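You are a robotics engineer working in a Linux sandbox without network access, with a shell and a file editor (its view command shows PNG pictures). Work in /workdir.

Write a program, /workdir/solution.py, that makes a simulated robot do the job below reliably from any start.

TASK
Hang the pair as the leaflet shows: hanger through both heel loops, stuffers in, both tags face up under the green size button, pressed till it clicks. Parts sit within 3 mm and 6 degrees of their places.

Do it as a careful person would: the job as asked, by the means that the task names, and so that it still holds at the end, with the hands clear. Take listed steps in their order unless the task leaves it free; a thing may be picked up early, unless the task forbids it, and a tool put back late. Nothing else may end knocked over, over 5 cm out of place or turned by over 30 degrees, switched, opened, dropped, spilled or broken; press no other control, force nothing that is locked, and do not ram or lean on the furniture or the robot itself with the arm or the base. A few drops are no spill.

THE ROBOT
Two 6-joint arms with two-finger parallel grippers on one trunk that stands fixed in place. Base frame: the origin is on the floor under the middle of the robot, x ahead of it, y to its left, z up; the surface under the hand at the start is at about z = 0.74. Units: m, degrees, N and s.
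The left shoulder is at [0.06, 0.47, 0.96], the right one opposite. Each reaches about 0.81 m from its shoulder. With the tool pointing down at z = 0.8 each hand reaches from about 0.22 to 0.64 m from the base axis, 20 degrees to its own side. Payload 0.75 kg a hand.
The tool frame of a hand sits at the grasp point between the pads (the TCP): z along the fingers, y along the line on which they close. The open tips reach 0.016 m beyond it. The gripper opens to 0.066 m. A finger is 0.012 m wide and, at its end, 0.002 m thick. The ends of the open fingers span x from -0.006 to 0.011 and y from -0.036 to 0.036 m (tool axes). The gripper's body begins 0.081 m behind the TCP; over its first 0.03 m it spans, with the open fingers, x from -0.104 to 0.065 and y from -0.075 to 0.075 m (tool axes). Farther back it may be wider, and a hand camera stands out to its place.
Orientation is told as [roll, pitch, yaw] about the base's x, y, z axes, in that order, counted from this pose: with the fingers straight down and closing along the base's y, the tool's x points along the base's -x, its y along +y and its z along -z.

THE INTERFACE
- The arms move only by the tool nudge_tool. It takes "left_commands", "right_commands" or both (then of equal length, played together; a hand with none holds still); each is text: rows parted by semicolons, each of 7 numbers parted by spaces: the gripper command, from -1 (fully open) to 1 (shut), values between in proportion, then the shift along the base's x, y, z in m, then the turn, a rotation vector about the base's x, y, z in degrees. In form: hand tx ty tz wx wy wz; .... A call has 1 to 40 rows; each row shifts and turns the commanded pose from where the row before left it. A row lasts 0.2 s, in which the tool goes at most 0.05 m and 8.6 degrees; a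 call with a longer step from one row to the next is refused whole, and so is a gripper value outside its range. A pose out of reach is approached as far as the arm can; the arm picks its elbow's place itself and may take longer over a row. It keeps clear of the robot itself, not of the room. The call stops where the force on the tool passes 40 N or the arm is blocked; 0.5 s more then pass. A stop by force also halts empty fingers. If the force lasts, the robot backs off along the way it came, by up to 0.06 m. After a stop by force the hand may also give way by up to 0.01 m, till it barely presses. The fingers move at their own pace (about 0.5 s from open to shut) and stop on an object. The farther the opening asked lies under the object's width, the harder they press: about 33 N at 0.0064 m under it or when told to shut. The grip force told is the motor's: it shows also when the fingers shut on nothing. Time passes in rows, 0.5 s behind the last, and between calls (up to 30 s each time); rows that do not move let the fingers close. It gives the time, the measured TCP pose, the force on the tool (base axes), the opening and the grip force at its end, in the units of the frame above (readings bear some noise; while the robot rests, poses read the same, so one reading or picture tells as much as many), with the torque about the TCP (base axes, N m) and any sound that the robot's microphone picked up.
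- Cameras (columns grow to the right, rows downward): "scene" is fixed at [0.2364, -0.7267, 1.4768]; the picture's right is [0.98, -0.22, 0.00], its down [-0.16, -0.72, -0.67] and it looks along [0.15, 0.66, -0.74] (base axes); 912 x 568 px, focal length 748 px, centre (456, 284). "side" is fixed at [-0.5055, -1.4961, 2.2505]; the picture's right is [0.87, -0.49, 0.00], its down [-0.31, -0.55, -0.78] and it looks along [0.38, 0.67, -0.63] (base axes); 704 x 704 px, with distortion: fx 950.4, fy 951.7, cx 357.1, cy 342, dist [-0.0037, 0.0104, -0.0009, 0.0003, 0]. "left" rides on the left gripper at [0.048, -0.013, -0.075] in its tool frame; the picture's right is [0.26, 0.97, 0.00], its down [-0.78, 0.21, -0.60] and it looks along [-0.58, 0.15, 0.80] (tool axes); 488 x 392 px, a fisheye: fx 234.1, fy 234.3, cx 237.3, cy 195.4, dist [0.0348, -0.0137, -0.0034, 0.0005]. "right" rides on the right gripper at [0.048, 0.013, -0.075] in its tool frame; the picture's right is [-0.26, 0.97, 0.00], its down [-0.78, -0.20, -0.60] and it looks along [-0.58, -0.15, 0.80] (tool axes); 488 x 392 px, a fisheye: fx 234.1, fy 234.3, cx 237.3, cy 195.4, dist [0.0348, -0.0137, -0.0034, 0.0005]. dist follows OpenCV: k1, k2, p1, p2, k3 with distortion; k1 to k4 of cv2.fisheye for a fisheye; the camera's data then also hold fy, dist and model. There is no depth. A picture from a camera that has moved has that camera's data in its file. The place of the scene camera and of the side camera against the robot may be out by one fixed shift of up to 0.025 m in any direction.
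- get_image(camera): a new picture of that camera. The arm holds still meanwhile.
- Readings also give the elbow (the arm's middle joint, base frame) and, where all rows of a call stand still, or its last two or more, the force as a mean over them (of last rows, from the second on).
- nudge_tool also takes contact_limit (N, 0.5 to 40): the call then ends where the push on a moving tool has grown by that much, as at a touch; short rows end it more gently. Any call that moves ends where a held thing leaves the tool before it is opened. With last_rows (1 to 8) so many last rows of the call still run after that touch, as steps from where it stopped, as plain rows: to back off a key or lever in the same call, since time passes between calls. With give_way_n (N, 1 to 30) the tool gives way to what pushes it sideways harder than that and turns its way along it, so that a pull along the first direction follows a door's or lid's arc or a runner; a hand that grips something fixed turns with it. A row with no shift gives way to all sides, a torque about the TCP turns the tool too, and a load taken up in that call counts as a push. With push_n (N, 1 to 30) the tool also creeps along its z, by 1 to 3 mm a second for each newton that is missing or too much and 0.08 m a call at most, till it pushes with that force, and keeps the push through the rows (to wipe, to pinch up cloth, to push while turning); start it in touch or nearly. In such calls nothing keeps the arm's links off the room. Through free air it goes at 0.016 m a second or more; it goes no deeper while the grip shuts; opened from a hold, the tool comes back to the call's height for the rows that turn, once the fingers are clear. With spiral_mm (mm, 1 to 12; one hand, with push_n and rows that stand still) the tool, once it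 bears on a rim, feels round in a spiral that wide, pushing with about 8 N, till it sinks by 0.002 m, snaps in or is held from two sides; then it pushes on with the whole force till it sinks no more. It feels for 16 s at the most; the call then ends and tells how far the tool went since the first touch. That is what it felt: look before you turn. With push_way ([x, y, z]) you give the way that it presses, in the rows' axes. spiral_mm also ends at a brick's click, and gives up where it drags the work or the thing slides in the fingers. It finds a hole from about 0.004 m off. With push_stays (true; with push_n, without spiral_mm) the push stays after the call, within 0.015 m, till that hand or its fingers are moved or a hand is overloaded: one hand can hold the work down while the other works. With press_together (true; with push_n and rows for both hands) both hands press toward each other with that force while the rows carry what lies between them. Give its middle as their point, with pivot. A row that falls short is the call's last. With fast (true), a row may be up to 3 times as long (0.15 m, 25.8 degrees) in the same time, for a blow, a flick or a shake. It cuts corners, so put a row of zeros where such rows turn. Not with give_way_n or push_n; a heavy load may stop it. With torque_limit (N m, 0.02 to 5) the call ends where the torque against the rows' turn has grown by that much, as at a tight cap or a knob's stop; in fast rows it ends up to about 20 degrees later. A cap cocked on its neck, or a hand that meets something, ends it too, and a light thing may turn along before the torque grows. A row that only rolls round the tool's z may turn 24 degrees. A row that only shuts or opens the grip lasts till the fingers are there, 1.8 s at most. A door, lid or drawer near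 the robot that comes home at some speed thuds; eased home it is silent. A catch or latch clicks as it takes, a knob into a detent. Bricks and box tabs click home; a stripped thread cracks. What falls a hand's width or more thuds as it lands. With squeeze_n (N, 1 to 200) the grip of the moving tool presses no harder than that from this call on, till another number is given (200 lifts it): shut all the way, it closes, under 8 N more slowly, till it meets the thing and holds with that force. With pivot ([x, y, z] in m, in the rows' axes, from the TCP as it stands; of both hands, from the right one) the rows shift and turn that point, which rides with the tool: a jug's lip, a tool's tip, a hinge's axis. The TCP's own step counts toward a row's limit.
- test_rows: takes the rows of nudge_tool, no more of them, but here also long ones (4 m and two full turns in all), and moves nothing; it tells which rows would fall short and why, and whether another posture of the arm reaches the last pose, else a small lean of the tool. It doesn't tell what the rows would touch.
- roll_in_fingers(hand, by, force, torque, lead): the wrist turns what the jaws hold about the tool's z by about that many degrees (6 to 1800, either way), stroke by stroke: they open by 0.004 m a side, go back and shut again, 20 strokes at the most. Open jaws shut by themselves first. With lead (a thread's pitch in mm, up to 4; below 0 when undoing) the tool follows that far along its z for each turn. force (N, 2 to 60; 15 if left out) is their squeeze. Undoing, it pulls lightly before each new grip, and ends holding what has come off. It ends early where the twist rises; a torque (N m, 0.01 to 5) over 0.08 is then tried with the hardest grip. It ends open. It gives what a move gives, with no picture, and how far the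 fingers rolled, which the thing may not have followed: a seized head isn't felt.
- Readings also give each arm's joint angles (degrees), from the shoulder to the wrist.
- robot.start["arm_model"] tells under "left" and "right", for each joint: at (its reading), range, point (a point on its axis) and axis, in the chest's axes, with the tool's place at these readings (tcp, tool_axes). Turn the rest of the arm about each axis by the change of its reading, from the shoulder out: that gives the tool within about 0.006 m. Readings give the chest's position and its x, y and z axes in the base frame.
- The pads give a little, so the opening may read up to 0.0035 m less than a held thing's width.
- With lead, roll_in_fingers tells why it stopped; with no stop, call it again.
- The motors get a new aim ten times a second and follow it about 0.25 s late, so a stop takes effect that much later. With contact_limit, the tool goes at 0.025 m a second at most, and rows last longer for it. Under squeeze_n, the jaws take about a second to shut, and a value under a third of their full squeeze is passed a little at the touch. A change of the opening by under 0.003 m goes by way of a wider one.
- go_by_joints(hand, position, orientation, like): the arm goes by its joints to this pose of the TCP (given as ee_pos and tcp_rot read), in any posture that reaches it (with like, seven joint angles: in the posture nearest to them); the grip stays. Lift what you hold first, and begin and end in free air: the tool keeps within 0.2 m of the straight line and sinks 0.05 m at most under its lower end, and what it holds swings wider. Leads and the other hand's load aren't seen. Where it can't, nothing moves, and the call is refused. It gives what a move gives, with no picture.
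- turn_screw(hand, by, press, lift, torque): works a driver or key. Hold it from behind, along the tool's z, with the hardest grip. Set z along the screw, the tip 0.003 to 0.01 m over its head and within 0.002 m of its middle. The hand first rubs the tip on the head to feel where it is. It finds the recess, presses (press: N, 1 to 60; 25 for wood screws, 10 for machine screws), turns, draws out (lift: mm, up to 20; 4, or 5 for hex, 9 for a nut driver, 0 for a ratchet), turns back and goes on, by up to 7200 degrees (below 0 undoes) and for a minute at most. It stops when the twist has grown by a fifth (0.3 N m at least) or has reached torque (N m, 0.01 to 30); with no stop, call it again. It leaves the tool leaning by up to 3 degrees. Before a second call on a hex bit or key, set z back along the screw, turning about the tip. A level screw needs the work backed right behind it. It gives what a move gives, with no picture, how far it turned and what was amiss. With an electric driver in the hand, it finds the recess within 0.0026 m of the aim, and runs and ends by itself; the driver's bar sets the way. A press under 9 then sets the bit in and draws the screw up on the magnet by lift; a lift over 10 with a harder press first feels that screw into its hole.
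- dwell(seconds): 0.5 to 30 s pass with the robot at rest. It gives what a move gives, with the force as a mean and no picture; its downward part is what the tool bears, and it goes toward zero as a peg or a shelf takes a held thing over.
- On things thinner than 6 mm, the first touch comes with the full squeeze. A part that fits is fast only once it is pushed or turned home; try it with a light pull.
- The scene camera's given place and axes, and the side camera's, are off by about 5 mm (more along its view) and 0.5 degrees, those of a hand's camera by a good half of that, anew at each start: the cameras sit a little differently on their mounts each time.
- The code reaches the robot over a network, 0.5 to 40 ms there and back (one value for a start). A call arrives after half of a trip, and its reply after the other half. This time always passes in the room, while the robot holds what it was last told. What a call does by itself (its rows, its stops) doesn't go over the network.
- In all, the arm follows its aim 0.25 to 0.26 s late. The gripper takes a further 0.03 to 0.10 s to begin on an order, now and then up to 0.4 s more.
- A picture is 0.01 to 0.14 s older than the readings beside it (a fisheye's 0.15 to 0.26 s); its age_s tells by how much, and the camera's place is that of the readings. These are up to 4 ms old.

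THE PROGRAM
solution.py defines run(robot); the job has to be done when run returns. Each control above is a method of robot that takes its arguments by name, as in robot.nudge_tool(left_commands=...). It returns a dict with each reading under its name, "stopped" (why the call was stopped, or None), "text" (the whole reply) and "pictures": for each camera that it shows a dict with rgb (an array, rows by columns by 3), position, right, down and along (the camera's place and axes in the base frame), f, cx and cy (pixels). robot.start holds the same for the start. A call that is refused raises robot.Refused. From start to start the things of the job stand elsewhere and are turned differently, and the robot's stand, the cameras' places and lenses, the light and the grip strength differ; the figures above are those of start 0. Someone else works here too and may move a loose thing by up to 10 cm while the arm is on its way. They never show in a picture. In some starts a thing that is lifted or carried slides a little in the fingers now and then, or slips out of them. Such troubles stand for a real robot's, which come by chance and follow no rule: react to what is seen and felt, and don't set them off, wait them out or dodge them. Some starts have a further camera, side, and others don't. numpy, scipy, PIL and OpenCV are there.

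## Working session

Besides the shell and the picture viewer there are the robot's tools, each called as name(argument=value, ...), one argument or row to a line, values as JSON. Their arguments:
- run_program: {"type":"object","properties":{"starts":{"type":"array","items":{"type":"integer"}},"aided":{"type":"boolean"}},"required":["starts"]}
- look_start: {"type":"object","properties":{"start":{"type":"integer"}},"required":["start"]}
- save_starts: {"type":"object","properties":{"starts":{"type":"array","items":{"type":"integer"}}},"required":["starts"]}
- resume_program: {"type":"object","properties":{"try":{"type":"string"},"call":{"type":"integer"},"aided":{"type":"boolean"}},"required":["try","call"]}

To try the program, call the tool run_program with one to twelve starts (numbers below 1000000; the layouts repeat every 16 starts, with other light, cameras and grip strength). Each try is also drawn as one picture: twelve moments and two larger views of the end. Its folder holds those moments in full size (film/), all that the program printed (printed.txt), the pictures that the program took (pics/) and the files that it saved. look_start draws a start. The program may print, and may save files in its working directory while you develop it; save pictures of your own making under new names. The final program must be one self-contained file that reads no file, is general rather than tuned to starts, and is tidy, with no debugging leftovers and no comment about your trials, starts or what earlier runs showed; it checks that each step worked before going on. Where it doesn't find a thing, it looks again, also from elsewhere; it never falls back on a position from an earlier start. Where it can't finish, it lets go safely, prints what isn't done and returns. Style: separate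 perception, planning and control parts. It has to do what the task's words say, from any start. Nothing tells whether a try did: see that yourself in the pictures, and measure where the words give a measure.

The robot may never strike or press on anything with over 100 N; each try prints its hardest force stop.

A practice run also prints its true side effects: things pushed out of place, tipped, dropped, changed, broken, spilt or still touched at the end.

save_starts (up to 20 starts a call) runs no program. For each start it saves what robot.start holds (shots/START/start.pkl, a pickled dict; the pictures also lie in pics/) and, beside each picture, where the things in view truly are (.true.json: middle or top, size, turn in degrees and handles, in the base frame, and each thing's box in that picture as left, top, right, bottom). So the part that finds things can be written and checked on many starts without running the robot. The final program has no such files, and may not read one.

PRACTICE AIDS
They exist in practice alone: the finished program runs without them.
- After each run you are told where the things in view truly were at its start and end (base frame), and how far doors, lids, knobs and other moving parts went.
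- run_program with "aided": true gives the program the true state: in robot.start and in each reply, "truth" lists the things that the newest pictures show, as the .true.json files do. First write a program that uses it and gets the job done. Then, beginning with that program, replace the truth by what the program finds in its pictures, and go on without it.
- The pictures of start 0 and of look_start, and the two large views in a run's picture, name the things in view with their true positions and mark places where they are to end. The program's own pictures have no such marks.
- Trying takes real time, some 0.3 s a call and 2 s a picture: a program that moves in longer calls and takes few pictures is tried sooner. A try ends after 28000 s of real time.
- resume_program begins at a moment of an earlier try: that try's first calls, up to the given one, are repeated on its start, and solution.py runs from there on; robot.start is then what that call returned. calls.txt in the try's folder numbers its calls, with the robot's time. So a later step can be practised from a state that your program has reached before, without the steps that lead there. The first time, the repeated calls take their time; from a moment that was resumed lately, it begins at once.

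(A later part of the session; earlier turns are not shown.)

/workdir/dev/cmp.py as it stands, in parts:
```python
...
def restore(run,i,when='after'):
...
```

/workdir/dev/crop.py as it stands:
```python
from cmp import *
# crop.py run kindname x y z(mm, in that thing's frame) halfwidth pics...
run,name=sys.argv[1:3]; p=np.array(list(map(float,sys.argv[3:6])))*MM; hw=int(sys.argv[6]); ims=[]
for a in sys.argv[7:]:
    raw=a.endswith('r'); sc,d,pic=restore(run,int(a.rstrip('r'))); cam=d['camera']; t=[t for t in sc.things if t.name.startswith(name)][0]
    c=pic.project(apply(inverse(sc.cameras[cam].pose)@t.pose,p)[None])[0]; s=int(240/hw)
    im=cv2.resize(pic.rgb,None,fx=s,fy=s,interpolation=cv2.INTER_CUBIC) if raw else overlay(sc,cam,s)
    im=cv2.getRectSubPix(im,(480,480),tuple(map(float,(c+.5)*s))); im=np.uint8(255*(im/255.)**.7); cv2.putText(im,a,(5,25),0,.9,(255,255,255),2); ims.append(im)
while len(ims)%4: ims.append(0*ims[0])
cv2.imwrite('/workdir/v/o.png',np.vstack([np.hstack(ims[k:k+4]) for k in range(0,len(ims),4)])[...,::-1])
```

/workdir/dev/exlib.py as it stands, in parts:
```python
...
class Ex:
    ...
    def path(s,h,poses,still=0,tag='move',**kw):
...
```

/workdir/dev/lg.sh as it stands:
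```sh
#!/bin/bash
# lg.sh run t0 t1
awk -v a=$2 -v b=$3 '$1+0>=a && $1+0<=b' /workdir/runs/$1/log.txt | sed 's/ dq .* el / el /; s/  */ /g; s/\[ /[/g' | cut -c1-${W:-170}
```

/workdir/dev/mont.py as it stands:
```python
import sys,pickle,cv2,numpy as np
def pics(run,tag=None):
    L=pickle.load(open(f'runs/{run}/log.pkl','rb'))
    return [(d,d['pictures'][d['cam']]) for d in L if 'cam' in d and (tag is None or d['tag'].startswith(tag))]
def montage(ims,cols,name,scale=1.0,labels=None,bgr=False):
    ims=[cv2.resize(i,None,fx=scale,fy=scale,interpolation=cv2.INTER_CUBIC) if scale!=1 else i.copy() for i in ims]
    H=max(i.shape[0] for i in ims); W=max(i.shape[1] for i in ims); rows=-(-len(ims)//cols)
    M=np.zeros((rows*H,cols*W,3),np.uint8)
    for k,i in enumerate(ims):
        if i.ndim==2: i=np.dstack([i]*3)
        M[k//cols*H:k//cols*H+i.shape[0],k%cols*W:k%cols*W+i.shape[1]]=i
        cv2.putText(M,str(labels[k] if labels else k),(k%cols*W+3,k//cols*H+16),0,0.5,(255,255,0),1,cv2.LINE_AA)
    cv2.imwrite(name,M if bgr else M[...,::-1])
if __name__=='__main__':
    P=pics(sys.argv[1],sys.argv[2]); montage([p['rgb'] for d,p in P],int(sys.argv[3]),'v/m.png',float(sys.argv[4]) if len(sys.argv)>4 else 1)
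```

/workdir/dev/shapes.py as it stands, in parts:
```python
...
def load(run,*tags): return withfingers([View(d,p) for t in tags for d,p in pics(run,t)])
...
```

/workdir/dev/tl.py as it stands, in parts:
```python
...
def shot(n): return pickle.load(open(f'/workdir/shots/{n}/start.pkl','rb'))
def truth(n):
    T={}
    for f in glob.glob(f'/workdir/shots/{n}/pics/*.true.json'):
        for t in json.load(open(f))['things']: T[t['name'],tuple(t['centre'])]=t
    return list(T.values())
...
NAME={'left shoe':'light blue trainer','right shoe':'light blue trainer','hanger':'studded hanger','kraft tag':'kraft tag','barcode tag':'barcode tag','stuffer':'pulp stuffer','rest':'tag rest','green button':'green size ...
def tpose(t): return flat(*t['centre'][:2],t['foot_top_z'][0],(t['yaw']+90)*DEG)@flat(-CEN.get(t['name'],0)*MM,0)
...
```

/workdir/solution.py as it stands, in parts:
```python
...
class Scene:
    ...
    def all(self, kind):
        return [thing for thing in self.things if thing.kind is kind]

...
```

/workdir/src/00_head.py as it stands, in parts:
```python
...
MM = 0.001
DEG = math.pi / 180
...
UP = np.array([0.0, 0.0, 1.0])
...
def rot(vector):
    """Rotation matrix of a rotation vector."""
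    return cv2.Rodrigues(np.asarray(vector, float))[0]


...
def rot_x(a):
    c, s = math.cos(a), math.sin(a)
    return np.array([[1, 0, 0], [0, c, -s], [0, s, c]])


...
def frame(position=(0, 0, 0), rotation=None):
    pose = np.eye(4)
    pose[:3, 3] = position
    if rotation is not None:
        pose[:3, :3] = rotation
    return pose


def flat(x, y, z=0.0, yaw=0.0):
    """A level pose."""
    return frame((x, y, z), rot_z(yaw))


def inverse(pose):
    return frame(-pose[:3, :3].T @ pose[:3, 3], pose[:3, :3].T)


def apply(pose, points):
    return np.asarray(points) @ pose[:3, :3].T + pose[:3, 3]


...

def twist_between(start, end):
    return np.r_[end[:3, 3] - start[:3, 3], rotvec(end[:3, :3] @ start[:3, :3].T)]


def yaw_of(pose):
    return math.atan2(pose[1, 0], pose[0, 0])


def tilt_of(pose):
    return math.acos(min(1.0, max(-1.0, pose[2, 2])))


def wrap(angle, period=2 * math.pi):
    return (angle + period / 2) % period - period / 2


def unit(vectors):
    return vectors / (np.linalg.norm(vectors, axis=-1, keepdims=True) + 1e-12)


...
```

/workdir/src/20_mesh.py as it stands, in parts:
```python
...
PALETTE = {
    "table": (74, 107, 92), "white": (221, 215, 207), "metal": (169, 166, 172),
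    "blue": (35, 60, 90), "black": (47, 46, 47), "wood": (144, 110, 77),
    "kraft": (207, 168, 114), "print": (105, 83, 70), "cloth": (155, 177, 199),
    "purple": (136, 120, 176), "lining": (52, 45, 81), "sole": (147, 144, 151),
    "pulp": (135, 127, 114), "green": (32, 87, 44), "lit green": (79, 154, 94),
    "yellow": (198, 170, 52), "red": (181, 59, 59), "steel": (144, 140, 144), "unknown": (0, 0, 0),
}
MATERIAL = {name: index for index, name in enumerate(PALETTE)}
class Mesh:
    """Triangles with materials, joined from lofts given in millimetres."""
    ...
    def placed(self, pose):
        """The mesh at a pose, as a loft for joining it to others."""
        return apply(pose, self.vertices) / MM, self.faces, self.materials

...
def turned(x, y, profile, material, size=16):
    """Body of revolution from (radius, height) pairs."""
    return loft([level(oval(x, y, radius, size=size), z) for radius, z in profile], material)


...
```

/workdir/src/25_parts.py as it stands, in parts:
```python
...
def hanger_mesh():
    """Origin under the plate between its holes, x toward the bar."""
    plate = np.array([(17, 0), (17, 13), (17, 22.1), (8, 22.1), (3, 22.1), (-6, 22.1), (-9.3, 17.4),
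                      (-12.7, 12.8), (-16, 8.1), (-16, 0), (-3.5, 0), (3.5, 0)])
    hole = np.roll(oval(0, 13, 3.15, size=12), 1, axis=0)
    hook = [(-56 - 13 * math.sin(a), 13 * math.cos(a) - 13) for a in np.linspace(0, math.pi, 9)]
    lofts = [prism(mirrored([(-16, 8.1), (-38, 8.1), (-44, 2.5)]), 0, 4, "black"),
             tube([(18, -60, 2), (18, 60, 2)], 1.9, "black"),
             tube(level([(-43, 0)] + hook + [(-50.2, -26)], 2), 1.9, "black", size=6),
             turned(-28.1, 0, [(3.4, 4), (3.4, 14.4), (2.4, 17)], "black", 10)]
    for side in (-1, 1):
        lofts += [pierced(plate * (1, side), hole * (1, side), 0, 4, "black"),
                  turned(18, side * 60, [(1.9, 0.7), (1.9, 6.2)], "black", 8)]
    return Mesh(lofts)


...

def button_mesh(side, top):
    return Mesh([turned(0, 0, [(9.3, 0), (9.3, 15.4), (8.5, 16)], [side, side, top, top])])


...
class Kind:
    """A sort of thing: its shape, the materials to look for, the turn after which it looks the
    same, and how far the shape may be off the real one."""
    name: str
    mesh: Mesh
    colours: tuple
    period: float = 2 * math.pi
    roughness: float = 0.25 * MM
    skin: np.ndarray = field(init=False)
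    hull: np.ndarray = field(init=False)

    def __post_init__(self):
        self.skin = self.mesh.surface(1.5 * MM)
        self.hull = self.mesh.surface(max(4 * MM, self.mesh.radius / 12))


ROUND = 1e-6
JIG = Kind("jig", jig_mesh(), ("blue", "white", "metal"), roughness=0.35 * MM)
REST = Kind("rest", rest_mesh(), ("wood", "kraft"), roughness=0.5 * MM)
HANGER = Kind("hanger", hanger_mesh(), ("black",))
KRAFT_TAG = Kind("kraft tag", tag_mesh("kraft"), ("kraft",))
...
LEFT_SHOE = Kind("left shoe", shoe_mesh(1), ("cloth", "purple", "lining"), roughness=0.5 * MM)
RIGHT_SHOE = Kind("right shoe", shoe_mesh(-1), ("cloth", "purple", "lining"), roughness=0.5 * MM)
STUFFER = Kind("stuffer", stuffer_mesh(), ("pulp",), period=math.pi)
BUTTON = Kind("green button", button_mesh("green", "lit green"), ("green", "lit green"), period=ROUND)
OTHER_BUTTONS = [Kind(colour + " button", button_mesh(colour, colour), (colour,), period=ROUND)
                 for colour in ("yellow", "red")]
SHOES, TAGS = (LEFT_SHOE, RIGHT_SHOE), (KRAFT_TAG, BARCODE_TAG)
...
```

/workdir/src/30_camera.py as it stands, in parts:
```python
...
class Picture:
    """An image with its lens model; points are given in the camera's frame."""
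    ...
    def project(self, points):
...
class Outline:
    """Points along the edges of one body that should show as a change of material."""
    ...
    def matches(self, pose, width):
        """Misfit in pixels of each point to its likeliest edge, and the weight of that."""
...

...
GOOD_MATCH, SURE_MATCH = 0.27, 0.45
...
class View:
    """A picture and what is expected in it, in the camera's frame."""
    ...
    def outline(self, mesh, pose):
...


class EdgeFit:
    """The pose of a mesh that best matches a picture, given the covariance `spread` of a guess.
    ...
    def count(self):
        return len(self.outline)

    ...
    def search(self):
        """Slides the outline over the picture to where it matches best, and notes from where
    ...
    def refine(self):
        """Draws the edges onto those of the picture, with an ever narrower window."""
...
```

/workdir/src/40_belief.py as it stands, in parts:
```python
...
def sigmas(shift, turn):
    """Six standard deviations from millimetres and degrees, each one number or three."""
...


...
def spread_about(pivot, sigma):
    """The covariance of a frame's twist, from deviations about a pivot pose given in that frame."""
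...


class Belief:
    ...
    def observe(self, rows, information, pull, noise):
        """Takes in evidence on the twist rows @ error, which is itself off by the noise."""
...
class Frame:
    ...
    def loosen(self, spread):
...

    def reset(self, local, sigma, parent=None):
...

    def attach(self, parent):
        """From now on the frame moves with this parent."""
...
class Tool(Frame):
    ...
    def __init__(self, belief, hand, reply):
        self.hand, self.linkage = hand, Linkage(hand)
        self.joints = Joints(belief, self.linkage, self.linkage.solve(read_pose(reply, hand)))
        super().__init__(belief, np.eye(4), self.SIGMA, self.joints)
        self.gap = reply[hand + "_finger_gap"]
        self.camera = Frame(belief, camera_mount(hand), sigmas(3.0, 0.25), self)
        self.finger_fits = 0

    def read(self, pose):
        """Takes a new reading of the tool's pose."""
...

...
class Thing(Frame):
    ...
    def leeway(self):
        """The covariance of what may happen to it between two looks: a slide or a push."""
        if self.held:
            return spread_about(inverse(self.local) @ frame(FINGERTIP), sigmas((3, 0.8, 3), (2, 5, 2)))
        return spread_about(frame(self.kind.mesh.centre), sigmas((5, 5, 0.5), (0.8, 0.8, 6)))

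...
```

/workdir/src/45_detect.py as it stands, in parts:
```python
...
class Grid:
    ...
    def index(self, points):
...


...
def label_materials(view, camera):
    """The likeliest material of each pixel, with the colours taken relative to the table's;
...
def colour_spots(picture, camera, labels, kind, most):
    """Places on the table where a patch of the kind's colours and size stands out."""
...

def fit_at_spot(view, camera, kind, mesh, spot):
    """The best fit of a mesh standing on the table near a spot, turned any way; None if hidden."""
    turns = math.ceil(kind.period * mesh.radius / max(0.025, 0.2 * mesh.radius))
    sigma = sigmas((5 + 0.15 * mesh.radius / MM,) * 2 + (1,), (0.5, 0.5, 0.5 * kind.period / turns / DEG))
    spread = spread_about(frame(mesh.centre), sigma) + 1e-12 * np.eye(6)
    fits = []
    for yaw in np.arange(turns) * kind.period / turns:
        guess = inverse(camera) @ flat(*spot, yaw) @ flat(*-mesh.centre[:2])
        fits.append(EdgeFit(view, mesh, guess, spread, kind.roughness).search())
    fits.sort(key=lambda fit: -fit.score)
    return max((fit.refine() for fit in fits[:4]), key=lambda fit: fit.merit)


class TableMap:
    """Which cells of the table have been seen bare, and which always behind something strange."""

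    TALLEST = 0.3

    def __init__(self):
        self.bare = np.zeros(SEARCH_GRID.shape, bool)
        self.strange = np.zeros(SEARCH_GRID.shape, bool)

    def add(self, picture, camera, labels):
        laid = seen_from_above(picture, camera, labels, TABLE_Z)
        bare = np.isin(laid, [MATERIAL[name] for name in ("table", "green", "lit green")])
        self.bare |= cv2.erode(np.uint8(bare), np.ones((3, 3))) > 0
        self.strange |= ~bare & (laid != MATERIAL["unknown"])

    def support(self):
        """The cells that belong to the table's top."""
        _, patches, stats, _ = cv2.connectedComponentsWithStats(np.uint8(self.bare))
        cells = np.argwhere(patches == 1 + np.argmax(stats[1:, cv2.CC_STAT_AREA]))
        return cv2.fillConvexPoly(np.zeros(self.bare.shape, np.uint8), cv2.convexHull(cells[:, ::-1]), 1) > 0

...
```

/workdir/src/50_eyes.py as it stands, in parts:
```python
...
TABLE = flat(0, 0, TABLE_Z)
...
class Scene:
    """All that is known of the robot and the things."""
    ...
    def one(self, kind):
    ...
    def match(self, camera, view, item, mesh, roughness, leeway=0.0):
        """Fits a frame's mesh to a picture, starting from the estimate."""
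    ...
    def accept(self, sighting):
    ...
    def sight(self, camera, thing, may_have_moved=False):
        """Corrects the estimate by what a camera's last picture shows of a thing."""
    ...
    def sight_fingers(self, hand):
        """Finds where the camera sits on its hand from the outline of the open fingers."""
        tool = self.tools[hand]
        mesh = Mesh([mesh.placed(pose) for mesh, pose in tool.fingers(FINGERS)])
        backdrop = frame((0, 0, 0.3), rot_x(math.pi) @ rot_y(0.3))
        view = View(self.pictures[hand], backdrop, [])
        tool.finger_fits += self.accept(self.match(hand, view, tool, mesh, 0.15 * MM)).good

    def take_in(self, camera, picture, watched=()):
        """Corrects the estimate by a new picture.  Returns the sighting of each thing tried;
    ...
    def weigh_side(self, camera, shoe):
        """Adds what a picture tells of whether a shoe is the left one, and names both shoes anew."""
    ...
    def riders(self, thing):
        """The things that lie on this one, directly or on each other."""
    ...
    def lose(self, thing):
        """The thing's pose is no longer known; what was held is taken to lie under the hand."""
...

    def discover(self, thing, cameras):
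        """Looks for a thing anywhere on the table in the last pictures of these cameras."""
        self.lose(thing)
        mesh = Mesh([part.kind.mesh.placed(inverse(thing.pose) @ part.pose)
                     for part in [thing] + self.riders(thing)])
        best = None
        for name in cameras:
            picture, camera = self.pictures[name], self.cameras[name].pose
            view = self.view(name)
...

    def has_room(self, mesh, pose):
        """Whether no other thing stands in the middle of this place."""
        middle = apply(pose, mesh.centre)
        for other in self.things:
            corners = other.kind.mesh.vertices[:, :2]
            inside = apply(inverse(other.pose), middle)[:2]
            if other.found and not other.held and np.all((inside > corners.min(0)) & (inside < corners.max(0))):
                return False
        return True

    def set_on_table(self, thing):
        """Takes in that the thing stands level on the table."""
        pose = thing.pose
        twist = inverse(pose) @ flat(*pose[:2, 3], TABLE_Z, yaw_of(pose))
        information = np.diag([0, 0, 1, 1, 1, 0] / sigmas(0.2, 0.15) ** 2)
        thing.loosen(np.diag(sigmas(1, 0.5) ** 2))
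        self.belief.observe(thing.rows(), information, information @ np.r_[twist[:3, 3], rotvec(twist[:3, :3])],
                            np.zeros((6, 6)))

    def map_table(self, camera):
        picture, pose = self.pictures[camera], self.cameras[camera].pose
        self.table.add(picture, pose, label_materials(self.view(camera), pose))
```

```bash
cd /workdir; python - <<'EOF'
import re
def sub(f,a,b,n=1):
    s=open('src/'+f).read(); assert s.count(a)>=1,(f,a); open('src/'+f,'w').write(s.replace(a,b) if n==0 else s.replace(a,b,n))
# one green
sub('20_mesh.py','"pulp": (135, 127, 114), "green": (32, 87, 44), "lit green": (79, 154, 94),\n    "yellow": (198, 170, 52), "red": (181, 59, 59), "steel"','"pulp": (135, 127, 114), "green": (52, 118, 64), "yellow": (198, 170, 52),\n    "red": (181, 59, 59), "steel"')
sub('25_parts.py','''def button_mesh(side, top):
    return Mesh([turned(0, 0, [(9.3, 0), (9.3, 15.4), (8.5, 16)], [side, side, top, top])])''','''def button_mesh(colour):
    return Mesh([turned(0, 0, [(9.3, 0), (9.3, 15.4), (8.5, 16)], colour)])''')
sub('25_parts.py','button_mesh("green", "lit green"), ("green", "lit green")','button_mesh("green"), ("green",)')
sub('25_parts.py','button_mesh(colour, colour)','button_mesh(colour)')
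sub('25_parts.py','[(3.4, 4), (3.4, 14.4), (2.4, 17)]','[(3.4, 4), (3.4, 14.4), (1.6, 18)]')
sub('45_detect.py','("table", "green", "lit green")','("table", "green")')
EOF
cat dev/lib.py; grep -n "def crop\|argv" dev/crop.py | head; ls runs/018_start14 runs/018_start14/film | head -30; grep -n "button" runs/018_start14/log.txt | head -30
```

```text
import sys,glob,os
ROOT='/workdir'
def load(upto='99'):
    g={'__name__':'sol'}
    import types; m=types.ModuleType('sol'); sys.modules['sol']=m
    for f in sorted(glob.glob(ROOT+'/src/*.py')):
        if os.path.basename(f)[:2]<=upto: exec(compile(open(f).read(),f,'exec'),m.__dict__)
    return m
3:run,name=sys.argv[1:3]; p=np.array(list(map(float,sys.argv[3:6])))*MM; hw=int(sys.argv[6]); ims=[]
4:for a in sys.argv[7:]:
runs/018_start14:
calls.txt
film
film.png
log.txt
pics
printed.txt
solution.py
st

runs/018_start14/film:
00_0s.png
01_32s.png
02_61s.png
03_104s.png
04_143s.png
05_204s.png
06_278s.png
07_366s.png
08_479s.png
09_552s.png
10_612s.png
11_650s.png
7:   0.0   discover green button ['scene', 'side', 'left', 'right'] True [ 479. -116.  740.] -0 tilt 0
8:   0.0   discover yellow button ['scene', 'side', 'left', 'right'] True [517. 125. 740.] -0 tilt 0
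9:   0.0   discover red button ['scene', 'side', 'left', 'right'] True [556. 185. 740.] -0 tilt 0
326: 329.2 CARRY green button right final tip [0. 0. 6.] lean 5b roll 0 cost 5.8 from [ 483. -110.  740.] -0 to [ 409. -140.  816.] -59 call 266
356: 362.4   brought green button 1.5 mm 0.0 0.4 deg [-0.41  0.28  1.47] el 87
482: 448.1   brought green button 1.0 mm 0.0 0.3 deg [-0.1   0.82  0.6 ] el 73
498: 458.7 SETBACK green button : the green button does not go home
499: 458.7 UNLOAD green button
511: 473.0   BRINGFAIL the green button sits too crooked in the fingers
512: 473.0 UNLOADFAIL the green button sits too crooked in the fingers
513: 473.9 UNLOAD green button
524: 479.8   BRINGFAIL the green button sits too crooked in the fingers
525: 479.8 UNLOADFAIL the green button sits too crooked in the fingers
526: 480.7 UNLOAD green button
537: 485.8   BRINGFAIL the green button sits too crooked in the fingers
538: 485.8 UNLOADFAIL the green button sits too crooked in the fingers
539: 486.8 UNLOAD green button
550: 491.9   BRINGFAIL the green button sits too crooked in the fingers
551: 491.9 UNLOADFAIL the green button sits too crooked in the fingers
558: 506.4 SETBACK hanger : the green button has moved
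559: 506.4 UNLOAD green button
785: 649.6   discover green button ['scene', 'side'] True [ 348. -255.  740.] -0 tilt 0
```

```bash
cd /workdir; dev/lg.sh 018_start14 329 372
```

```text
 329.2 mv r n3 22.1mm err [-0.5 -1.1 -0.4] [-0.2 0. 0. ] el 89 F [-7.0, -8.6, -3.7]
 329.2 pic 78 call 265 right 0.3s han:0.65/260/3 jig:0.57/199/3 kra:0.48/118/0 rig:0.41/110/0 lef:0.44/138/2 stu:0.49/81/0 gre:-0.27/4/0! *bar:0.71/260/3
 329.2 PLACED barcode tag 0.8 mm 0.2 0.2 deg [0.51 0.47 0.48]
 329.2 pic 79 call 266 scene 0.3s res:0.68/51/1 lef:0.54/260/0 rig:0.54/260/1 jig:0.67/240/0 han:0.64/105/0 stu:0.65/77/0 bar:0.59/64/1 kra:0.54/37/0 gre:0.51/21/0
 329.2 CARRY green button right final tip [0. 0. 6.] lean 5b roll 0 cost 5.8 from [483. -110. 740.] -0 to [409. -140. 816.] -59 call 266
 338.8 mv r n28 115.6mm err [-0.2 1.1 0.5] [0. -0.1 0.2] el 49 F [8.3, 6.8, -1.8]
 338.8 pic 80 call 269 right 0.3s han:0.59/260/3 jig:0.46/116/3 kra:0.51/192/0 bar:0.61/184/1 rig:0.50/98/1 *gre:0.29/73/0
 341.5 mv r n6 31.7mm err [-0.6 -0.2 -1.4] [-0.1 0.1 0.1] el 51 F [4.6, 4.0, -2.5]
 341.5 pic 81 call 271 right 0.2s han:0.46/260/3 jig:0.42/123/2 kra:0.20/88/1! bar:0.18/25/1! rig:0.37/36/0 *gre:0.37/76/0
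 341.5 steered [0. -0. -1.76] [-0.23 0.25 0.67]
 343.5 mv r n3 16.0mm err [0. 0.3 1. ] [0. -0.1 -0. ] el 52 F [17.6, 14.1, -2.2]
 343.5 pic 82 call 273 right 0.2s han:0.42/185/3 jig:0.38/110/2 rig:0.28/27/0 *gre:0.50/47/1
 343.5 steered [-0.05 0.63 1.49] [-0.03 0.19 0.31]
 345.1 shut 25 gap 18.2 22.5
 345.1 pic 83 call 275 right 0.1s *gre:0.46/32/13 han:0.40/188/7 jig:0.38/116/1 kra:-0.23/6/0! rig:0.30/48/3
 345.1 in hand [-0.06 -1.43 0.32] [-0.29 -1.04 -0.55] gap 18.2
 347.0 mv r n3 25.0mm err [1. 0.2 0.3] [0. -0.2 0.1] el 51 F [13.9, 10.8, -1.3]
 347.0 pic 84 call 277 right 0.2s *gre:0.28/85/3 han:0.53/260/1 jig:0.44/123/1 kra:0.31/172/0 bar:0.38/77/1 rig:0.44/86/0 lef:-0.24/5/0!
 347.0 in hand [-0.1 -1.69 0.15] [-0.26 -0.57 -0.22] gap 18.2
 353.6 mv r n21 119.7mm err [0.4 -0.1 -1. ] [-0.2 -0. 0.1] el 84 F [-0.4, -1.4, -4.0]
 353.6 pic 85 call 280 right 0.2s *gre:0.29/87/1 han:0.66/245/7 res:0.19/34/9! jig:0.54/218/1 rig:0.50/247/0 kra:0.62/193/0 bar:0.67/117/1 lef:0.57/121/1 stu:0.56/50/0
 353.6 in hand [-0.03 -1.77 0.08] [-0.16 -0.82 -0.42] gap 18.2
 355.9 mv r n4 21.4mm err [-0.3 1.2 0.4] [-0.1 -0. 0.2] el 86 F [6.5, 6.0, -0.6]
 357.0 mv r n1 1.0mm err [0.3 -0.2 0.3] [-0.1 -0.1 -0.2] el 86 F [0.3, 0.8, -3.1]
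 357.0 pic 86 call 283 right 0.2s *gre:0.33/87/2 han:0.64/253/1 jig:0.57/224/2 res:-0.02/30/0!! rig:0.53/210/0 kra:0.65/212/0 bar:0.71/136/1 lef:0.14/127/1!! stu:0.47/37/
 357.0 in hand [-0.06 -1.9 0.15] [0.02 -0.49 -0.14] gap 18.2
 357.0 steered [0.22 0.79 0.15] [-0.14 0.18 -0.39]
 359.0 TEXT None ['heard: snap']
 359.0 mv r n3 15.2mm err [-0.7 -0.3 2.5] [0.1 -0.2 -0.2] el 87 F [-1.9, -2.2, -1.4]
 360.1 mv r n1 2.4mm err [-0.1 0.5 1.9] [0.1 -0.1 -0.2] el 87 F [3.9, 4.7, 0.6]
 361.3 mv r n1 1.9mm err [0. 0.6 1.3] [0.3 -0.1 -0.2] el 87 F [5.8, 4.9, 2.3]
 362.4 mv r n1 1.4mm err [-0. 0.6 1.3] [0.1 -0.1 -0.2] el 87 F [2.4, 0.3, 1.5]
 362.4 pic 87 call 288 right 0.3s *gre:0.33/87/2 han:0.66/249/7 jig:0.58/218/1 res:-0.02/22/0! kra:0.64/234/3 rig:0.47/205/0 bar:0.64/147/1 lef:0.03/117/0!! stu:0.52/34/3
 362.4 in hand [-0.12 -2. 0.23] [0.31 -0.3 0.1 ] gap 18.2
 362.4 brought green button 1.5 mm 0.0 0.4 deg [-0.41 0.28 1.47] el 87
 363.7 push 5 [0.03 -0.53 0.08] [-0.01 -0.07 0.01] [0.9, -0.2, 9.6]
 364.6 push 10 [0. -0.01 -0. ] [0. 0.01 -0.1 ] [-3.2, -3.9, 12.2]
 365.6 push 15 [-0.1 -0.11 -0.2 ] [-0. -0. -0.] [2.7, 2.0, 15.6]
 366.5 push 20 [0. -0. -0.2] [-0. -0. -0.] [4.3, 3.3, 17.9]
 367.5 push 25 [0.03 -0.24 -0.48] [0.13 -0.03 -0.12] [8.8, 8.0, 22.9]
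 368.4 push 30 [0.03 -0.04 -0.08] [0.14 -0.03 -0.21] [12.2, 9.6, 27.1]
 369.4 push 35 [-0. -0.04 -0.08] [0.1 -0.17 -0.12] [4.2, 3.3, 29.3]
 370.3 push 0 [-0.21 0.01 -0.22] [-0.05 0.09 0.01] [-8.3, -5.9, -4.4]
 370.3 pic 88 call 297 right 0.3s *gre:0.35/86/3 han:0.65/256/5 jig:0.58/217/2 res:-0.00/23/0! kra:0.58/231/5 rig:0.48/193/2 bar:0.62/148/0 lef:0.06/122/1!! stu:0.47/33/3
 370.3 in hand [-0.25 -2.09 0.09] [0.52 -0.03 0.3 ] gap 18.2
```

```bash
cd /workdir; cat > /tmp/ed.py <<'EOF'
def sub(f,a,b,n=1):
    p='/workdir/'+(f if '/' in f else 'src/'+f); s=open(p).read(); assert s.count(a)>=1,(f,a[:60]); assert n==0 or s.count(a)==1,('many',f,a[:60]); open(p,'w').write(s.replace(a,b))
def between(f,a,b,new):
    p='/workdir/'+(f if '/' in f else 'src/'+f); s=open(p).read(); assert s.count(a)==1,(f,a,s.count(a)); i=s.index(a); j=s.index(b,i+1) if b else len(s); open(p,'w').write(s[:i]+new+s[j:])
EOF
cp /tmp/ed.py dev/ed.py; cd dev; python - <<'EOF'
from ed import *
sub('00_head.py','''def twist_between(''','''def settled(pose, stance):
    """The pose tipped by the least turn, and set as high, to lie as the stance does."""
    up = pose[:3, :3] @ stance[2, :3]
    axis = np.cross(up, UP)
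    tip = rot(unit(axis) * math.atan2(np.linalg.norm(axis), up[2]))
    return frame((*pose[:2, 3], stance[2, 3]), tip @ pose[:3, :3])


def twist_between(''')
# stances
sub('25_parts.py','''    same, and how far the shape may be off the real one."""''','''    same, how far the shape may be off the real one, and how high its axis is if it lies on its side."""''')
sub('25_parts.py','''    roughness: float = 0.25 * MM
''','''    roughness: float = 0.25 * MM
    lying_height: float = 0.0
''')
sub('25_parts.py','''self.mesh.radius / 12))
''','''self.mesh.radius / 12))

    def stances(self):
        """The poses in which it rests on a level surface, each with the turn that leaves it alike."""
        lying = frame(self.lying_height * UP, rot_x(math.pi / 2)), math.pi
        return [(np.eye(4), self.period)] + [lying] * (self.lying_height > 0)
''')
sub('25_parts.py','("pulp",), period=math.pi)','("pulp",), period=math.pi, lying_height=15.4 * MM)')
sub('25_parts.py','("green",), period=ROUND)','("green",), period=ROUND, lying_height=9.3 * MM)')
between('40_belief.py','        return spread_about(frame(self.kind.mesh.centre), sigmas((5, 5, 0.5)',None,'''        return self.level_spread(sigmas((5, 5, 0.5), (0.8, 0.8, 6)))

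    def level_spread(self, sigma):
        """The covariance of deviations that are told about its middle in the room's axes."""
        return spread_about(frame(self.kind.mesh.centre, self.pose[:3, :3].T), sigma)

    def settle(self, parent, stance):
        """The thing has been let go, and lies on its parent as high and as tilted as the stance."""
        self.attach(parent)
        self.local = settled(self.local, stance)
        self.loosen(self.level_spread(sigmas((0.7, 0.7, 0.3), (0.5, 0.5, 1))))


''')
between('45_detect.py','def fit_at_spot(','class TableMap','''def fit_at_spot(view, camera, mesh, roughness, stance, period, spot):
    """The best fit of a mesh that lies in a stance near a spot, turned any way."""
    turns = math.ceil(period * mesh.radius / max(min(0.025, 0.6 * mesh.radius), 0.2 * mesh.radius))
    sigma = sigmas((5 + 0.15 * mesh.radius / MM,) * 2 + (1,), (0.5, 0.5, 0.5 * period / turns / DEG))
    spread = spread_about(frame(mesh.centre, stance[:3, :3].T), sigma) + 1e-12 * np.eye(6)
    centred = flat(*-apply(stance, mesh.centre)[:2]) @ stance
    fits = [EdgeFit(view, mesh, inverse(camera) @ flat(*spot, yaw) @ centred, spread, roughness).search()
            for yaw in np.arange(turns) * period / turns]
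    fits.sort(key=lambda fit: -fit.score)
    return max((fit.refine() for fit in fits[:4]), key=lambda fit: fit.merit)


''')
sub('50_eyes.py','''        tool.finger_fits += self.accept(self.match(hand, view, tool, mesh, 0.15 * MM)).good
''','''        sighting = self.match(hand, view, tool, mesh, 0.15 * MM)
        if sighting.fit.merit > (GOOD_MATCH if tool.finger_fits else SURE_MATCH - 0.015 * tool.finger_looks):
            tool.finger_fits += self.accept(sighting).good
        tool.finger_looks += 1
''')
sub('40_belief.py','self.finger_fits = 0','self.finger_looks = self.finger_fits = 0')
between('50_eyes.py','    def discover(','    def has_room','''    def finds(self, kind, mesh, cameras):
        """Yields places on the table where a kind may be, as (merit, camera, pose, stance)."""
        for name in cameras:
            picture, camera, view = self.pictures[name], self.cameras[name].pose, self.view(name)
            alone = View(picture, view.ground, [])
            for spot in colour_spots(picture, camera, label_materials(view, camera), kind, 3):
                finds = []
                for stance, period in kind.stances():
                    fit = fit_at_spot(view, camera, mesh, kind.roughness, stance, period, spot)
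                    if fit.count > 0.4 * len(alone.outline(mesh, fit.pose)) and self.has_room(mesh, camera @ fit.pose):
                        finds.append((fit.merit - 0.05 * (stance[2, 3] > 0), name, camera @ fit.pose, stance))
                yield from sorted(finds, key=lambda find: -find[0])[:1]

    def discover(self, thing, cameras):
        """Looks for a thing anywhere on the table in the last pictures of these cameras."""
        self.lose(thing)
        parts = [thing] + self.riders(thing)
        mesh = Mesh([part.kind.mesh.placed(inverse(thing.pose) @ part.pose) for part in parts])
        best = (GOOD_MATCH, None, None, None)
        for find in self.finds(thing.kind, mesh, cameras):
            best = max(best, find, key=lambda one: one[0])
            if best[0] > SURE_MATCH:
                break
        _, name, pose, stance = best
        if name is None:
            return False
        thing.reset(inverse(self.cameras[name].pose) @ pose, sigmas(3, 3), self.cameras[name])
        thing.attach(None)
        self.set_on_table(thing, stance)
        for part in parts:
            part.found = True
        for name in [name] + [other for other in cameras if other != name]:
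            for part in parts:
                self.sight(name, part)
        return True

''')
between('50_eyes.py','    def set_on_table(','    def map_table','''    def set_on_table(self, thing, stance):
        """Takes in that the thing lies on the table in this stance."""
        twist = twist_between(thing.pose, settled(thing.pose, TABLE @ stance))
        information = np.diag([0, 0, 1, 1, 1, 0] / sigmas(0.2, 0.15) ** 2)
        thing.loosen(np.diag(sigmas(1, 0.5) ** 2))
        rows = np.kron(np.eye(2), thing.pose[:3, :3]) @ thing.rows()
        self.belief.observe(rows, information, information @ twist, np.zeros((6, 6)))

''')
sub('45_detect.py','''        _, patches, stats, _ = cv2.connectedComponentsWithStats(np.uint8(self.bare))
        cells''','''        if not self.bare.any():
            return self.bare
        _, patches, stats, _ = cv2.connectedComponentsWithStats(np.uint8(self.bare))
        cells''')
EOF
cat > t5.py <<'EOF'
from tl import *
ims=[]
def side_of(t,T):
    P=tpose(t)
    for s in T:
        if s['name']=='shoe strap' and np.linalg.norm(np.array(s['centre'][:2])-t['centre'][:2])<.02: return LEFT_SHOE if apply(inverse(P),s['pivot'])[1]<0 else RIGHT_SHOE
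def build(n,side=True):
    d=shot(n)
    if not side: d['pictures'].pop('side',None)
    sc=Scene(d); cams=[c for c in ['scene','side','left','right'] if c in d['pictures']]
    for cam in cams: sc.take_in(cam,Picture(d['pictures'][cam]))
    for th in sc.things:
        if th.parent is None:
            if sc.discover(th,cams) and th.kind in SHOES:
                for cam in cams: sc.weigh_side(cam,th)
    for cam in cams: sc.map_table(cam)
    return sc,cams
if __name__=='__main__':
  side='noside' not in sys.argv
  for n in [int(a) for a in sys.argv[1:] if a.isdigit()]:
    t0=time.process_time(); sc,cams=build(n,side); T=truth(n); out='%d %.1fs ff%d%d'%(n,time.process_time()-t0,*[t.finger_fits for t in sc.tools.values()])
    for th in sc.things[1:]:
        if not th.found: out+=' %s LOST'%th.name; continue
        c=[t for t in T if t['name']==NAME[th.name]]
        if not c: out+=' ?'; continue
        t=min(c,key=lambda t:np.linalg.norm(tpose(t)[:3,3]-th.pose[:3,3])); e=twist_between(tpose(t),th.pose)
        out+=' %s %.0f/%.0f%s'%(th.name[:3],np.linalg.norm(e[:3])/MM,abs(wrap(yaw_of(th.pose)-yaw_of(tpose(t)),th.kind.period))/DEG,' LYING' if tilt_of(th.pose)>.3 else '')
        if th.kind in SHOES:
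            k=side_of(t,T); out+='' if k is None or k.name==th.name else ' WRONGSIDE'
    print(out,'jig',sc.one(JIG).found,sc.one(JIG).pose[:2,3]/MM,flush=True)
    if side: pickle.dump(sc,open(f'/tmp/scene{n}.pkl','wb'))
EOF
(python t5.py 0 1 2 3 4 5 6 7 > /tmp/a.txt 2>&1 &  python t5.py 8 9 10 11 12 13 14 15 > /tmp/b.txt 2>&1; wait); cat /tmp/a.txt /tmp/b.txt
```

```text
0 6.5s ff11 res 7/0 rig 5/1 lef 8/0 han 7/0 kra 7/0 bar 8/0 stu 8/1 stu 7/3 green button LOST yel 6/0 red 8/0 jig True [334.52 -56.01]
1 7.2s ff11 res 4/0 rig 7/0 lef 7/0 han 5/0 kra 4/0 bar 4/0 stu 6/2 stu 5/5 green button LOST yel 4/0 red 3/0 jig True [382.51 -54.71]
2 7.5s ff11 res 5/0 lef 6/0 rig 5/0 han 7/1 kra 6/0 bar 5/0 stu 5/2 stu 6/2 gre 13/0 LYING yel 6/0 red 6/0 jig True [ 536.95 -102.87]
3 6.2s ff11 res 3/0 rig 1/0 lef 1/0 han 4/0 kra 3/0 bar 2/0 stu 1/2 stu 1/1 gre 11/0 LYING yel 3/0 red 3/0 jig True [ 382.95 -148.93]
4 9.2s ff11 res 9/1 rig 7/0 lef 8/1 han 8/1 kra 8/1 bar 8/1 stu 7/12 stu 9/4 gre 9/0 yel 7/0 red 6/0 jig True [ 378.26 -142.93]
5 7.3s ff11 res 8/1 rig 7/0 lef 2/1 han 9/1 kra 8/1 bar 7/1 stu 6/5 stu 5/1 gre 5/0 yel 7/0 red 8/0 jig True [486.07   5.27]
6 11.4s ff11 res 5/0 lef 4/0 rig 5/0 han 4/1 kra 4/1 bar 4/1 stu 4/5 stu 3/5 gre 4/0 yel 4/0 red 4/0 jig True [332.53 -96.53]
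7 5.9s ff11 res 4/0 lef 2/1 rig 2/0 han 5/0 kra 5/0 bar 4/0 stu 3/3 stu 3/2 gre 12/0 LYING yel 4/0 red 5/0 jig True [384.25  52.12]
8 11.2s ff11 res 8/0 lef 4/0 rig 2/1 han 8/1 kra 7/0 bar 6/0 stu 5/1 stu 2/7 gre 6/0 yel 6/0 red 6/0 jig True [330.23 -46.23]
9 11.4s ff11 res 8/0 lef 5/0 rig 7/0 han 8/0 kra 8/0 bar 8/0 stu 4/1 stu 8/4 green button LOST yel 9/0 red 9/0 jig True [430.54 -42.93]
10 7.7s ff11 res 5/0 rig 2/0 lef 3/0 han 6/0 kra 5/0 bar 5/0 stu 2/2 stu 2/2 gre 5/0 yel 5/0 red 6/0 jig True [431.52 -46.62]
11 6.6s ff11 res 3/0 rig 4/0 lef 1/1 han 4/0 kra 3/0 bar 3/0 stu 3/2 stu 2/0 gre 13/0 LYING yel 4/0 red 4/0 jig True [383.04 -98.05]
12 7.2s ff11 res 4/1 lef 4/0 rig 4/0 han 3/1 kra 4/0 bar 4/1 stu 4/5 stu 3/3 gre 4/0 yel 4/0 red 3/0 jig True [ 428.29 -199.33]
13 9.1s ff11 res 4/0 rig 2/1 lef 4/0 han 4/0 kra 3/0 bar 4/0 stu 4/1 stu 3/1 green button LOST yel 4/0 red 5/0 jig True [433.08 -97.27]
14 7.7s ff11 res 5/0 rig 9/1 lef 8/0 han 5/0 kra 5/1 bar 5/0 stu 8/0 stu 5/2 gre 15/0 LYING yel 7/0 red 8/0 jig True [ 432.86 -143.79]
15 6.9s ff11 res 16/0 rig 14/1 lef 12/0 han 15/1 kra 15/0 bar 15/0 stu 13/0 stu 13/18 gre 25/0 LYING yel 15/0 ? jig True [468.47 -50.3 ]
```

```bash
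cd /workdir/dev; cat > /tmp/c1.py <<'EOF'
import sys; sys.path.insert(0,'/workdir/dev')
from tl import *
ims=[]
for n in (0,1,2,3,7,9,13,15):
    d=shot(n); T=truth(n); t=[t for t in T if t['name']=='green size button'][0]
    pic=Picture(d['pictures']['scene']); p=pic.project(apply(inverse(pic.told_pose),np.array([t['centre']])))[0]
    im=cv2.getRectSubPix(pic.rgb,(50,50),tuple(map(float,p))); ims.append(cv2.resize(im,None,fx=5,fy=5,interpolation=cv2.INTER_CUBIC))
for k in (80,81,82,84,85,86,87,88):
    s=pickle.load(open('/workdir/runs/018_start14/st/%03d.pkl'%k,'rb')); im=cv2.imdecode(s['data']['rgb'],1)
    im=im[(130 if k<82 else 170):(255 if k<82 else 295),180:305]; ims.append(cv2.resize(im,None,fx=2,fy=2,interpolation=cv2.INTER_CUBIC))
out=np.vstack([np.hstack(ims[i:i+4]) for i in range(0,16,4)]); cv2.imwrite('/workdir/v/o.png',out[...,::-1])
EOF
python /tmp/c1.py
```

```text
(no output)
```

View /workdir/v/o.png

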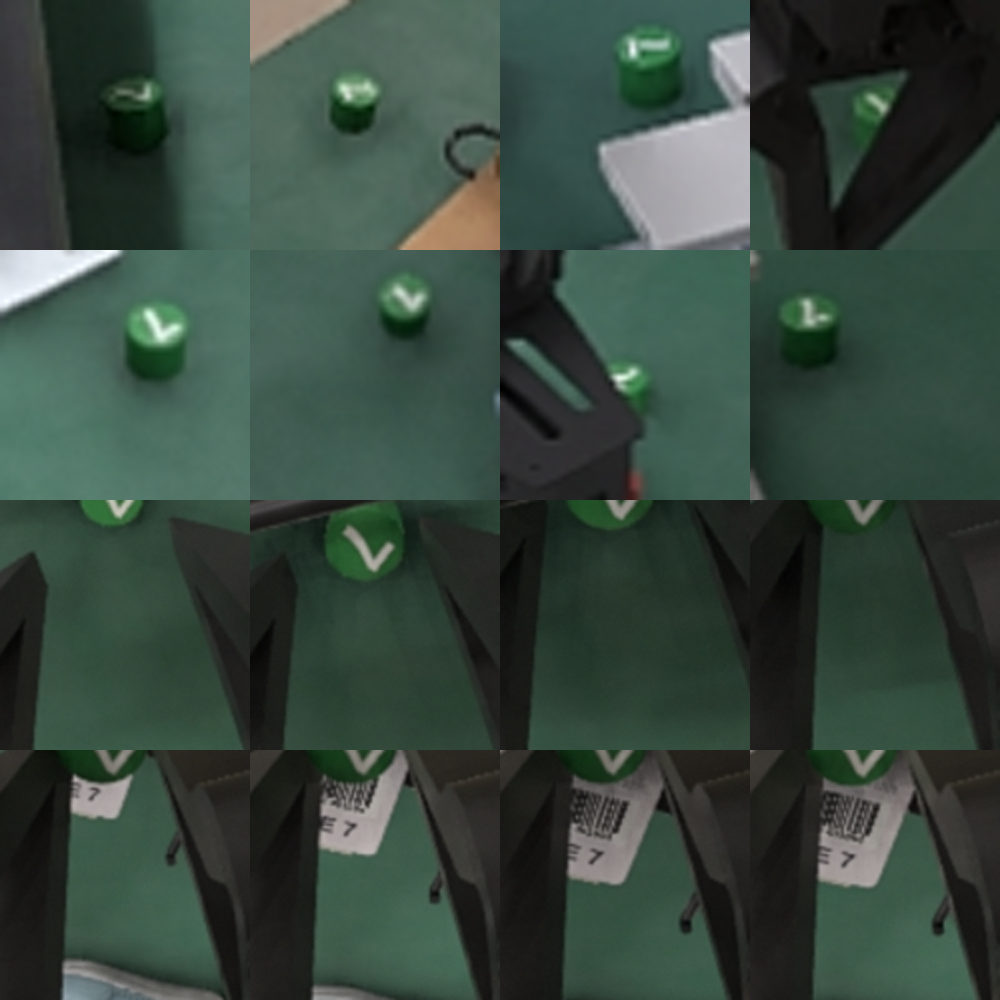

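```bash
cd /workdir/dev; cat cmp.py | head -40; cat > /tmp/c2.py <<'EOF'
import sys; sys.path.insert(0,'/workdir/dev')
from cmp import *
EOF
```

```text
from tl import *
def restore(run,i,when='after'):
    d=pickle.load(open(f'/workdir/runs/{run}/st/{i:03d}.pkl','rb')); st=d[when]
    n=int(run.split('start')[1].split('_')[0])
    base=shot(n%16); base=dict(base); P=dict(base['pictures'])
    if 'side' in st['cams'] and 'side' not in P: P['side']=P['scene']
    base['pictures']={c:P[c] for c in ['left','right']+[c for c in st['cams'] if c not in HANDS]}
    sc=Scene(base); K={k.name:k for k in [v for v in S.__dict__.values() if isinstance(v,Kind)]+OTHER_BUTTONS}
    fr=sc.belief.frames
    for f,x in zip(fr,st['frames']):
        for k,v in x.items():
            if k=='parent': f.parent=None if v is None else fr[v]
            elif k=='kind':
                if v: f.kind=K[v]
            else: setattr(f,k,v)
    sc.belief.covariance=st['cov'].copy()
    for k in ('bare','strange'):
        a=getattr(sc.table,k); setattr(sc.table,k,np.unpackbits(st[k])[:a.size].reshape(a.shape).astype(bool))
    data=dict(d['data']); data['rgb']=cv2.imdecode(data['rgb'],1); pic=Picture(data); sc.pictures[d['camera']]=pic
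    return sc,d,pic
def overlay(sc,cam,scale=2,things=None):
    pic=sc.pictures[cam]; im=cv2.resize(pic.rgb,None,fx=scale,fy=scale,interpolation=cv2.INTER_CUBIC)
    for t in things or sc.things:
        if not t.found: continue
        v=sc.view(cam,[t]); P=inverse(sc.cameras[cam].pose)@t.pose
        try: o=v.outline(t.kind.mesh,P)
        except Exception as e: continue
        if not len(o): continue
        o.scan(4); r,wt=o.matches(P,1.3)
        for p,w in zip((o.pixels+.5)*scale-.5,wt): cv2.circle(im,(int(p[0]*16),int(p[1]*16)),16,(255,255,0) if w>0.3 else (255,0,0),-1,cv2.LINE_AA,4)
    return im
if __name__=='__main__':
    run=sys.argv[1]
    if sys.argv[2]=='v':
        ims=[]
        for i in sys.argv[3:]:
            raw=i.endswith('r'); sc,d,pic=restore(run,int(i.rstrip('r')))
            s=2 if d['camera'] in HANDS else 1.07 if d['camera']=='scene' else 1.1
            im=cv2.resize(pic.rgb,None,fx=s,fy=s,interpolation=cv2.INTER_CUBIC) if raw else overlay(sc,d['camera'],s)
            c=np.zeros((784,976,3),np.uint8); c[:im.shape[0],:im.shape[1]]=im[:784,:976]; cv2.putText(c,i,(5,25),0,.9,(255,255,255),2); ims.append(c)
```

```bash
cd /workdir/dev; python - <<'EOF'
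from ed import *
sub('20_mesh.py','"pulp": (135, 127, 114), "green": (52, 118, 64), "yellow": (198, 170, 52),\n    "red": (181, 59, 59), "steel"','"pulp": (135, 127, 114), "green": (32, 87, 44), "lit green": (79, 154, 94),\n    "yellow": (198, 170, 52), "red": (181, 59, 59), "steel"')
sub('25_parts.py','''def button_mesh(colour):
    return Mesh([turned(0, 0, [(9.3, 0), (9.3, 15.4), (8.5, 16)], colour)])''','''def button_mesh(side, top):
    return Mesh([turned(0, 0, [(9.3, 0), (9.3, 15.4), (8.5, 16)], [side, side, top, top])])''')
sub('25_parts.py','button_mesh("green"), ("green",)','button_mesh("green", "lit green"), ("green", "lit green")')
sub('25_parts.py','button_mesh(colour)','button_mesh(colour, colour)')
sub('45_detect.py','("table", "green")','("table", "green", "lit green")')
EOF
cat > /tmp/c2.py <<'EOF'
import sys; sys.path.insert(0,'/workdir/dev')
from cmp import *
G,L=MATERIAL['green'],MATERIAL['lit green']
old=Outline.__init__
def nocrease(s,*a,**k):
    old(s,*a,**k); m=~np.all(np.isin(s.pairs,(G,L)),1)
    s.pairs,s.points,s.pixels,s.normals=s.pairs[m],s.points[m],s.pixels[m],s.normals[m]
for k in (79,80,81,82,83,84,85,86,87,88):
    out='%d'%k
    for var in range(3):
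        Outline.__init__=nocrease if var==1 else old
        sc,d,pic=restore('018_start14',k,'before'); b=sc.one(BUTTON)
        mesh=button_mesh('lit green','lit green') if var==2 else BUTTON.mesh
        s=sc.match(d['camera'],sc.view(d['camera'],[b]),b,mesh,.25*MM,b.leeway()*.1)
        out+='  | %.2f/%d'%(s.fit.merit,s.fit.count)
        if var<2:
            o=s.fit.outline; w=o.matches(s.fit.pose,1)[1]; kinds=np.sort(o.pairs,1)
            if var==0: out+=' '+' '.join('%s-%s:%.2f(%d)'%(list(PALETTE)[a][:3],list(PALETTE)[b_][:3],w[(kinds==(a,b_)).all(1)].mean(),(kinds==(a,b_)).all(1).sum()) for a,b_ in np.unique(kinds,axis=0))
    print(out)
EOF
python /tmp/c2.py
```

```text
79  | 0.51/21 tab-whi:0.00(1) tab-gre:0.75(11) tab-lit:0.78(1) bla-lit:0.31(3) gre-lit:0.68(5)  | 0.50/16  | 0.21/15
80  | 0.30/73 tab-gre:0.10(19) tab-lit:0.52(40) gre-lit:0.28(14)  | 0.31/59  | 0.50/52
81  | 0.35/68 tab-gre:0.11(8) tab-lit:0.60(46) bla-gre:0.39(1) bla-lit:0.03(2) gre-lit:0.00(11)  | 0.43/57  | 0.54/48
82  | 0.43/47 tab-bla:0.58(2) tab-gre:0.00(9) tab-lit:0.64(36)  | 0.43/47  | 0.43/44
83  | 0.47/37 tab-bla:0.00(3) tab-gre:0.47(6) tab-lit:0.64(28)  | 0.47/37  | 0.50/35
84  | 0.28/85 tab-gre:0.26(31) tab-lit:0.51(31) gre-lit:0.26(23)  | 0.31/62  | 0.55/58
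85  | 0.29/87 whi-gre:0.31(26) whi-lit:0.64(32) bla-gre:0.39(6) gre-lit:0.00(23)  | 0.41/64  | 0.43/59
86  | 0.34/87 whi-gre:0.36(32) whi-lit:0.83(18) gre-lit:0.00(24) lit-ste:0.64(13)  | 0.48/63  | 0.48/59
87  | 0.35/87 whi-gre:0.28(26) whi-lit:0.84(32) kra-gre:0.29(6) gre-lit:0.00(23)  | 0.49/64  | 0.46/59
88  | 0.37/86 whi-gre:0.33(32) whi-lit:0.85(31) gre-lit:0.00(23)  | 0.51/63  | 0.53/59
```

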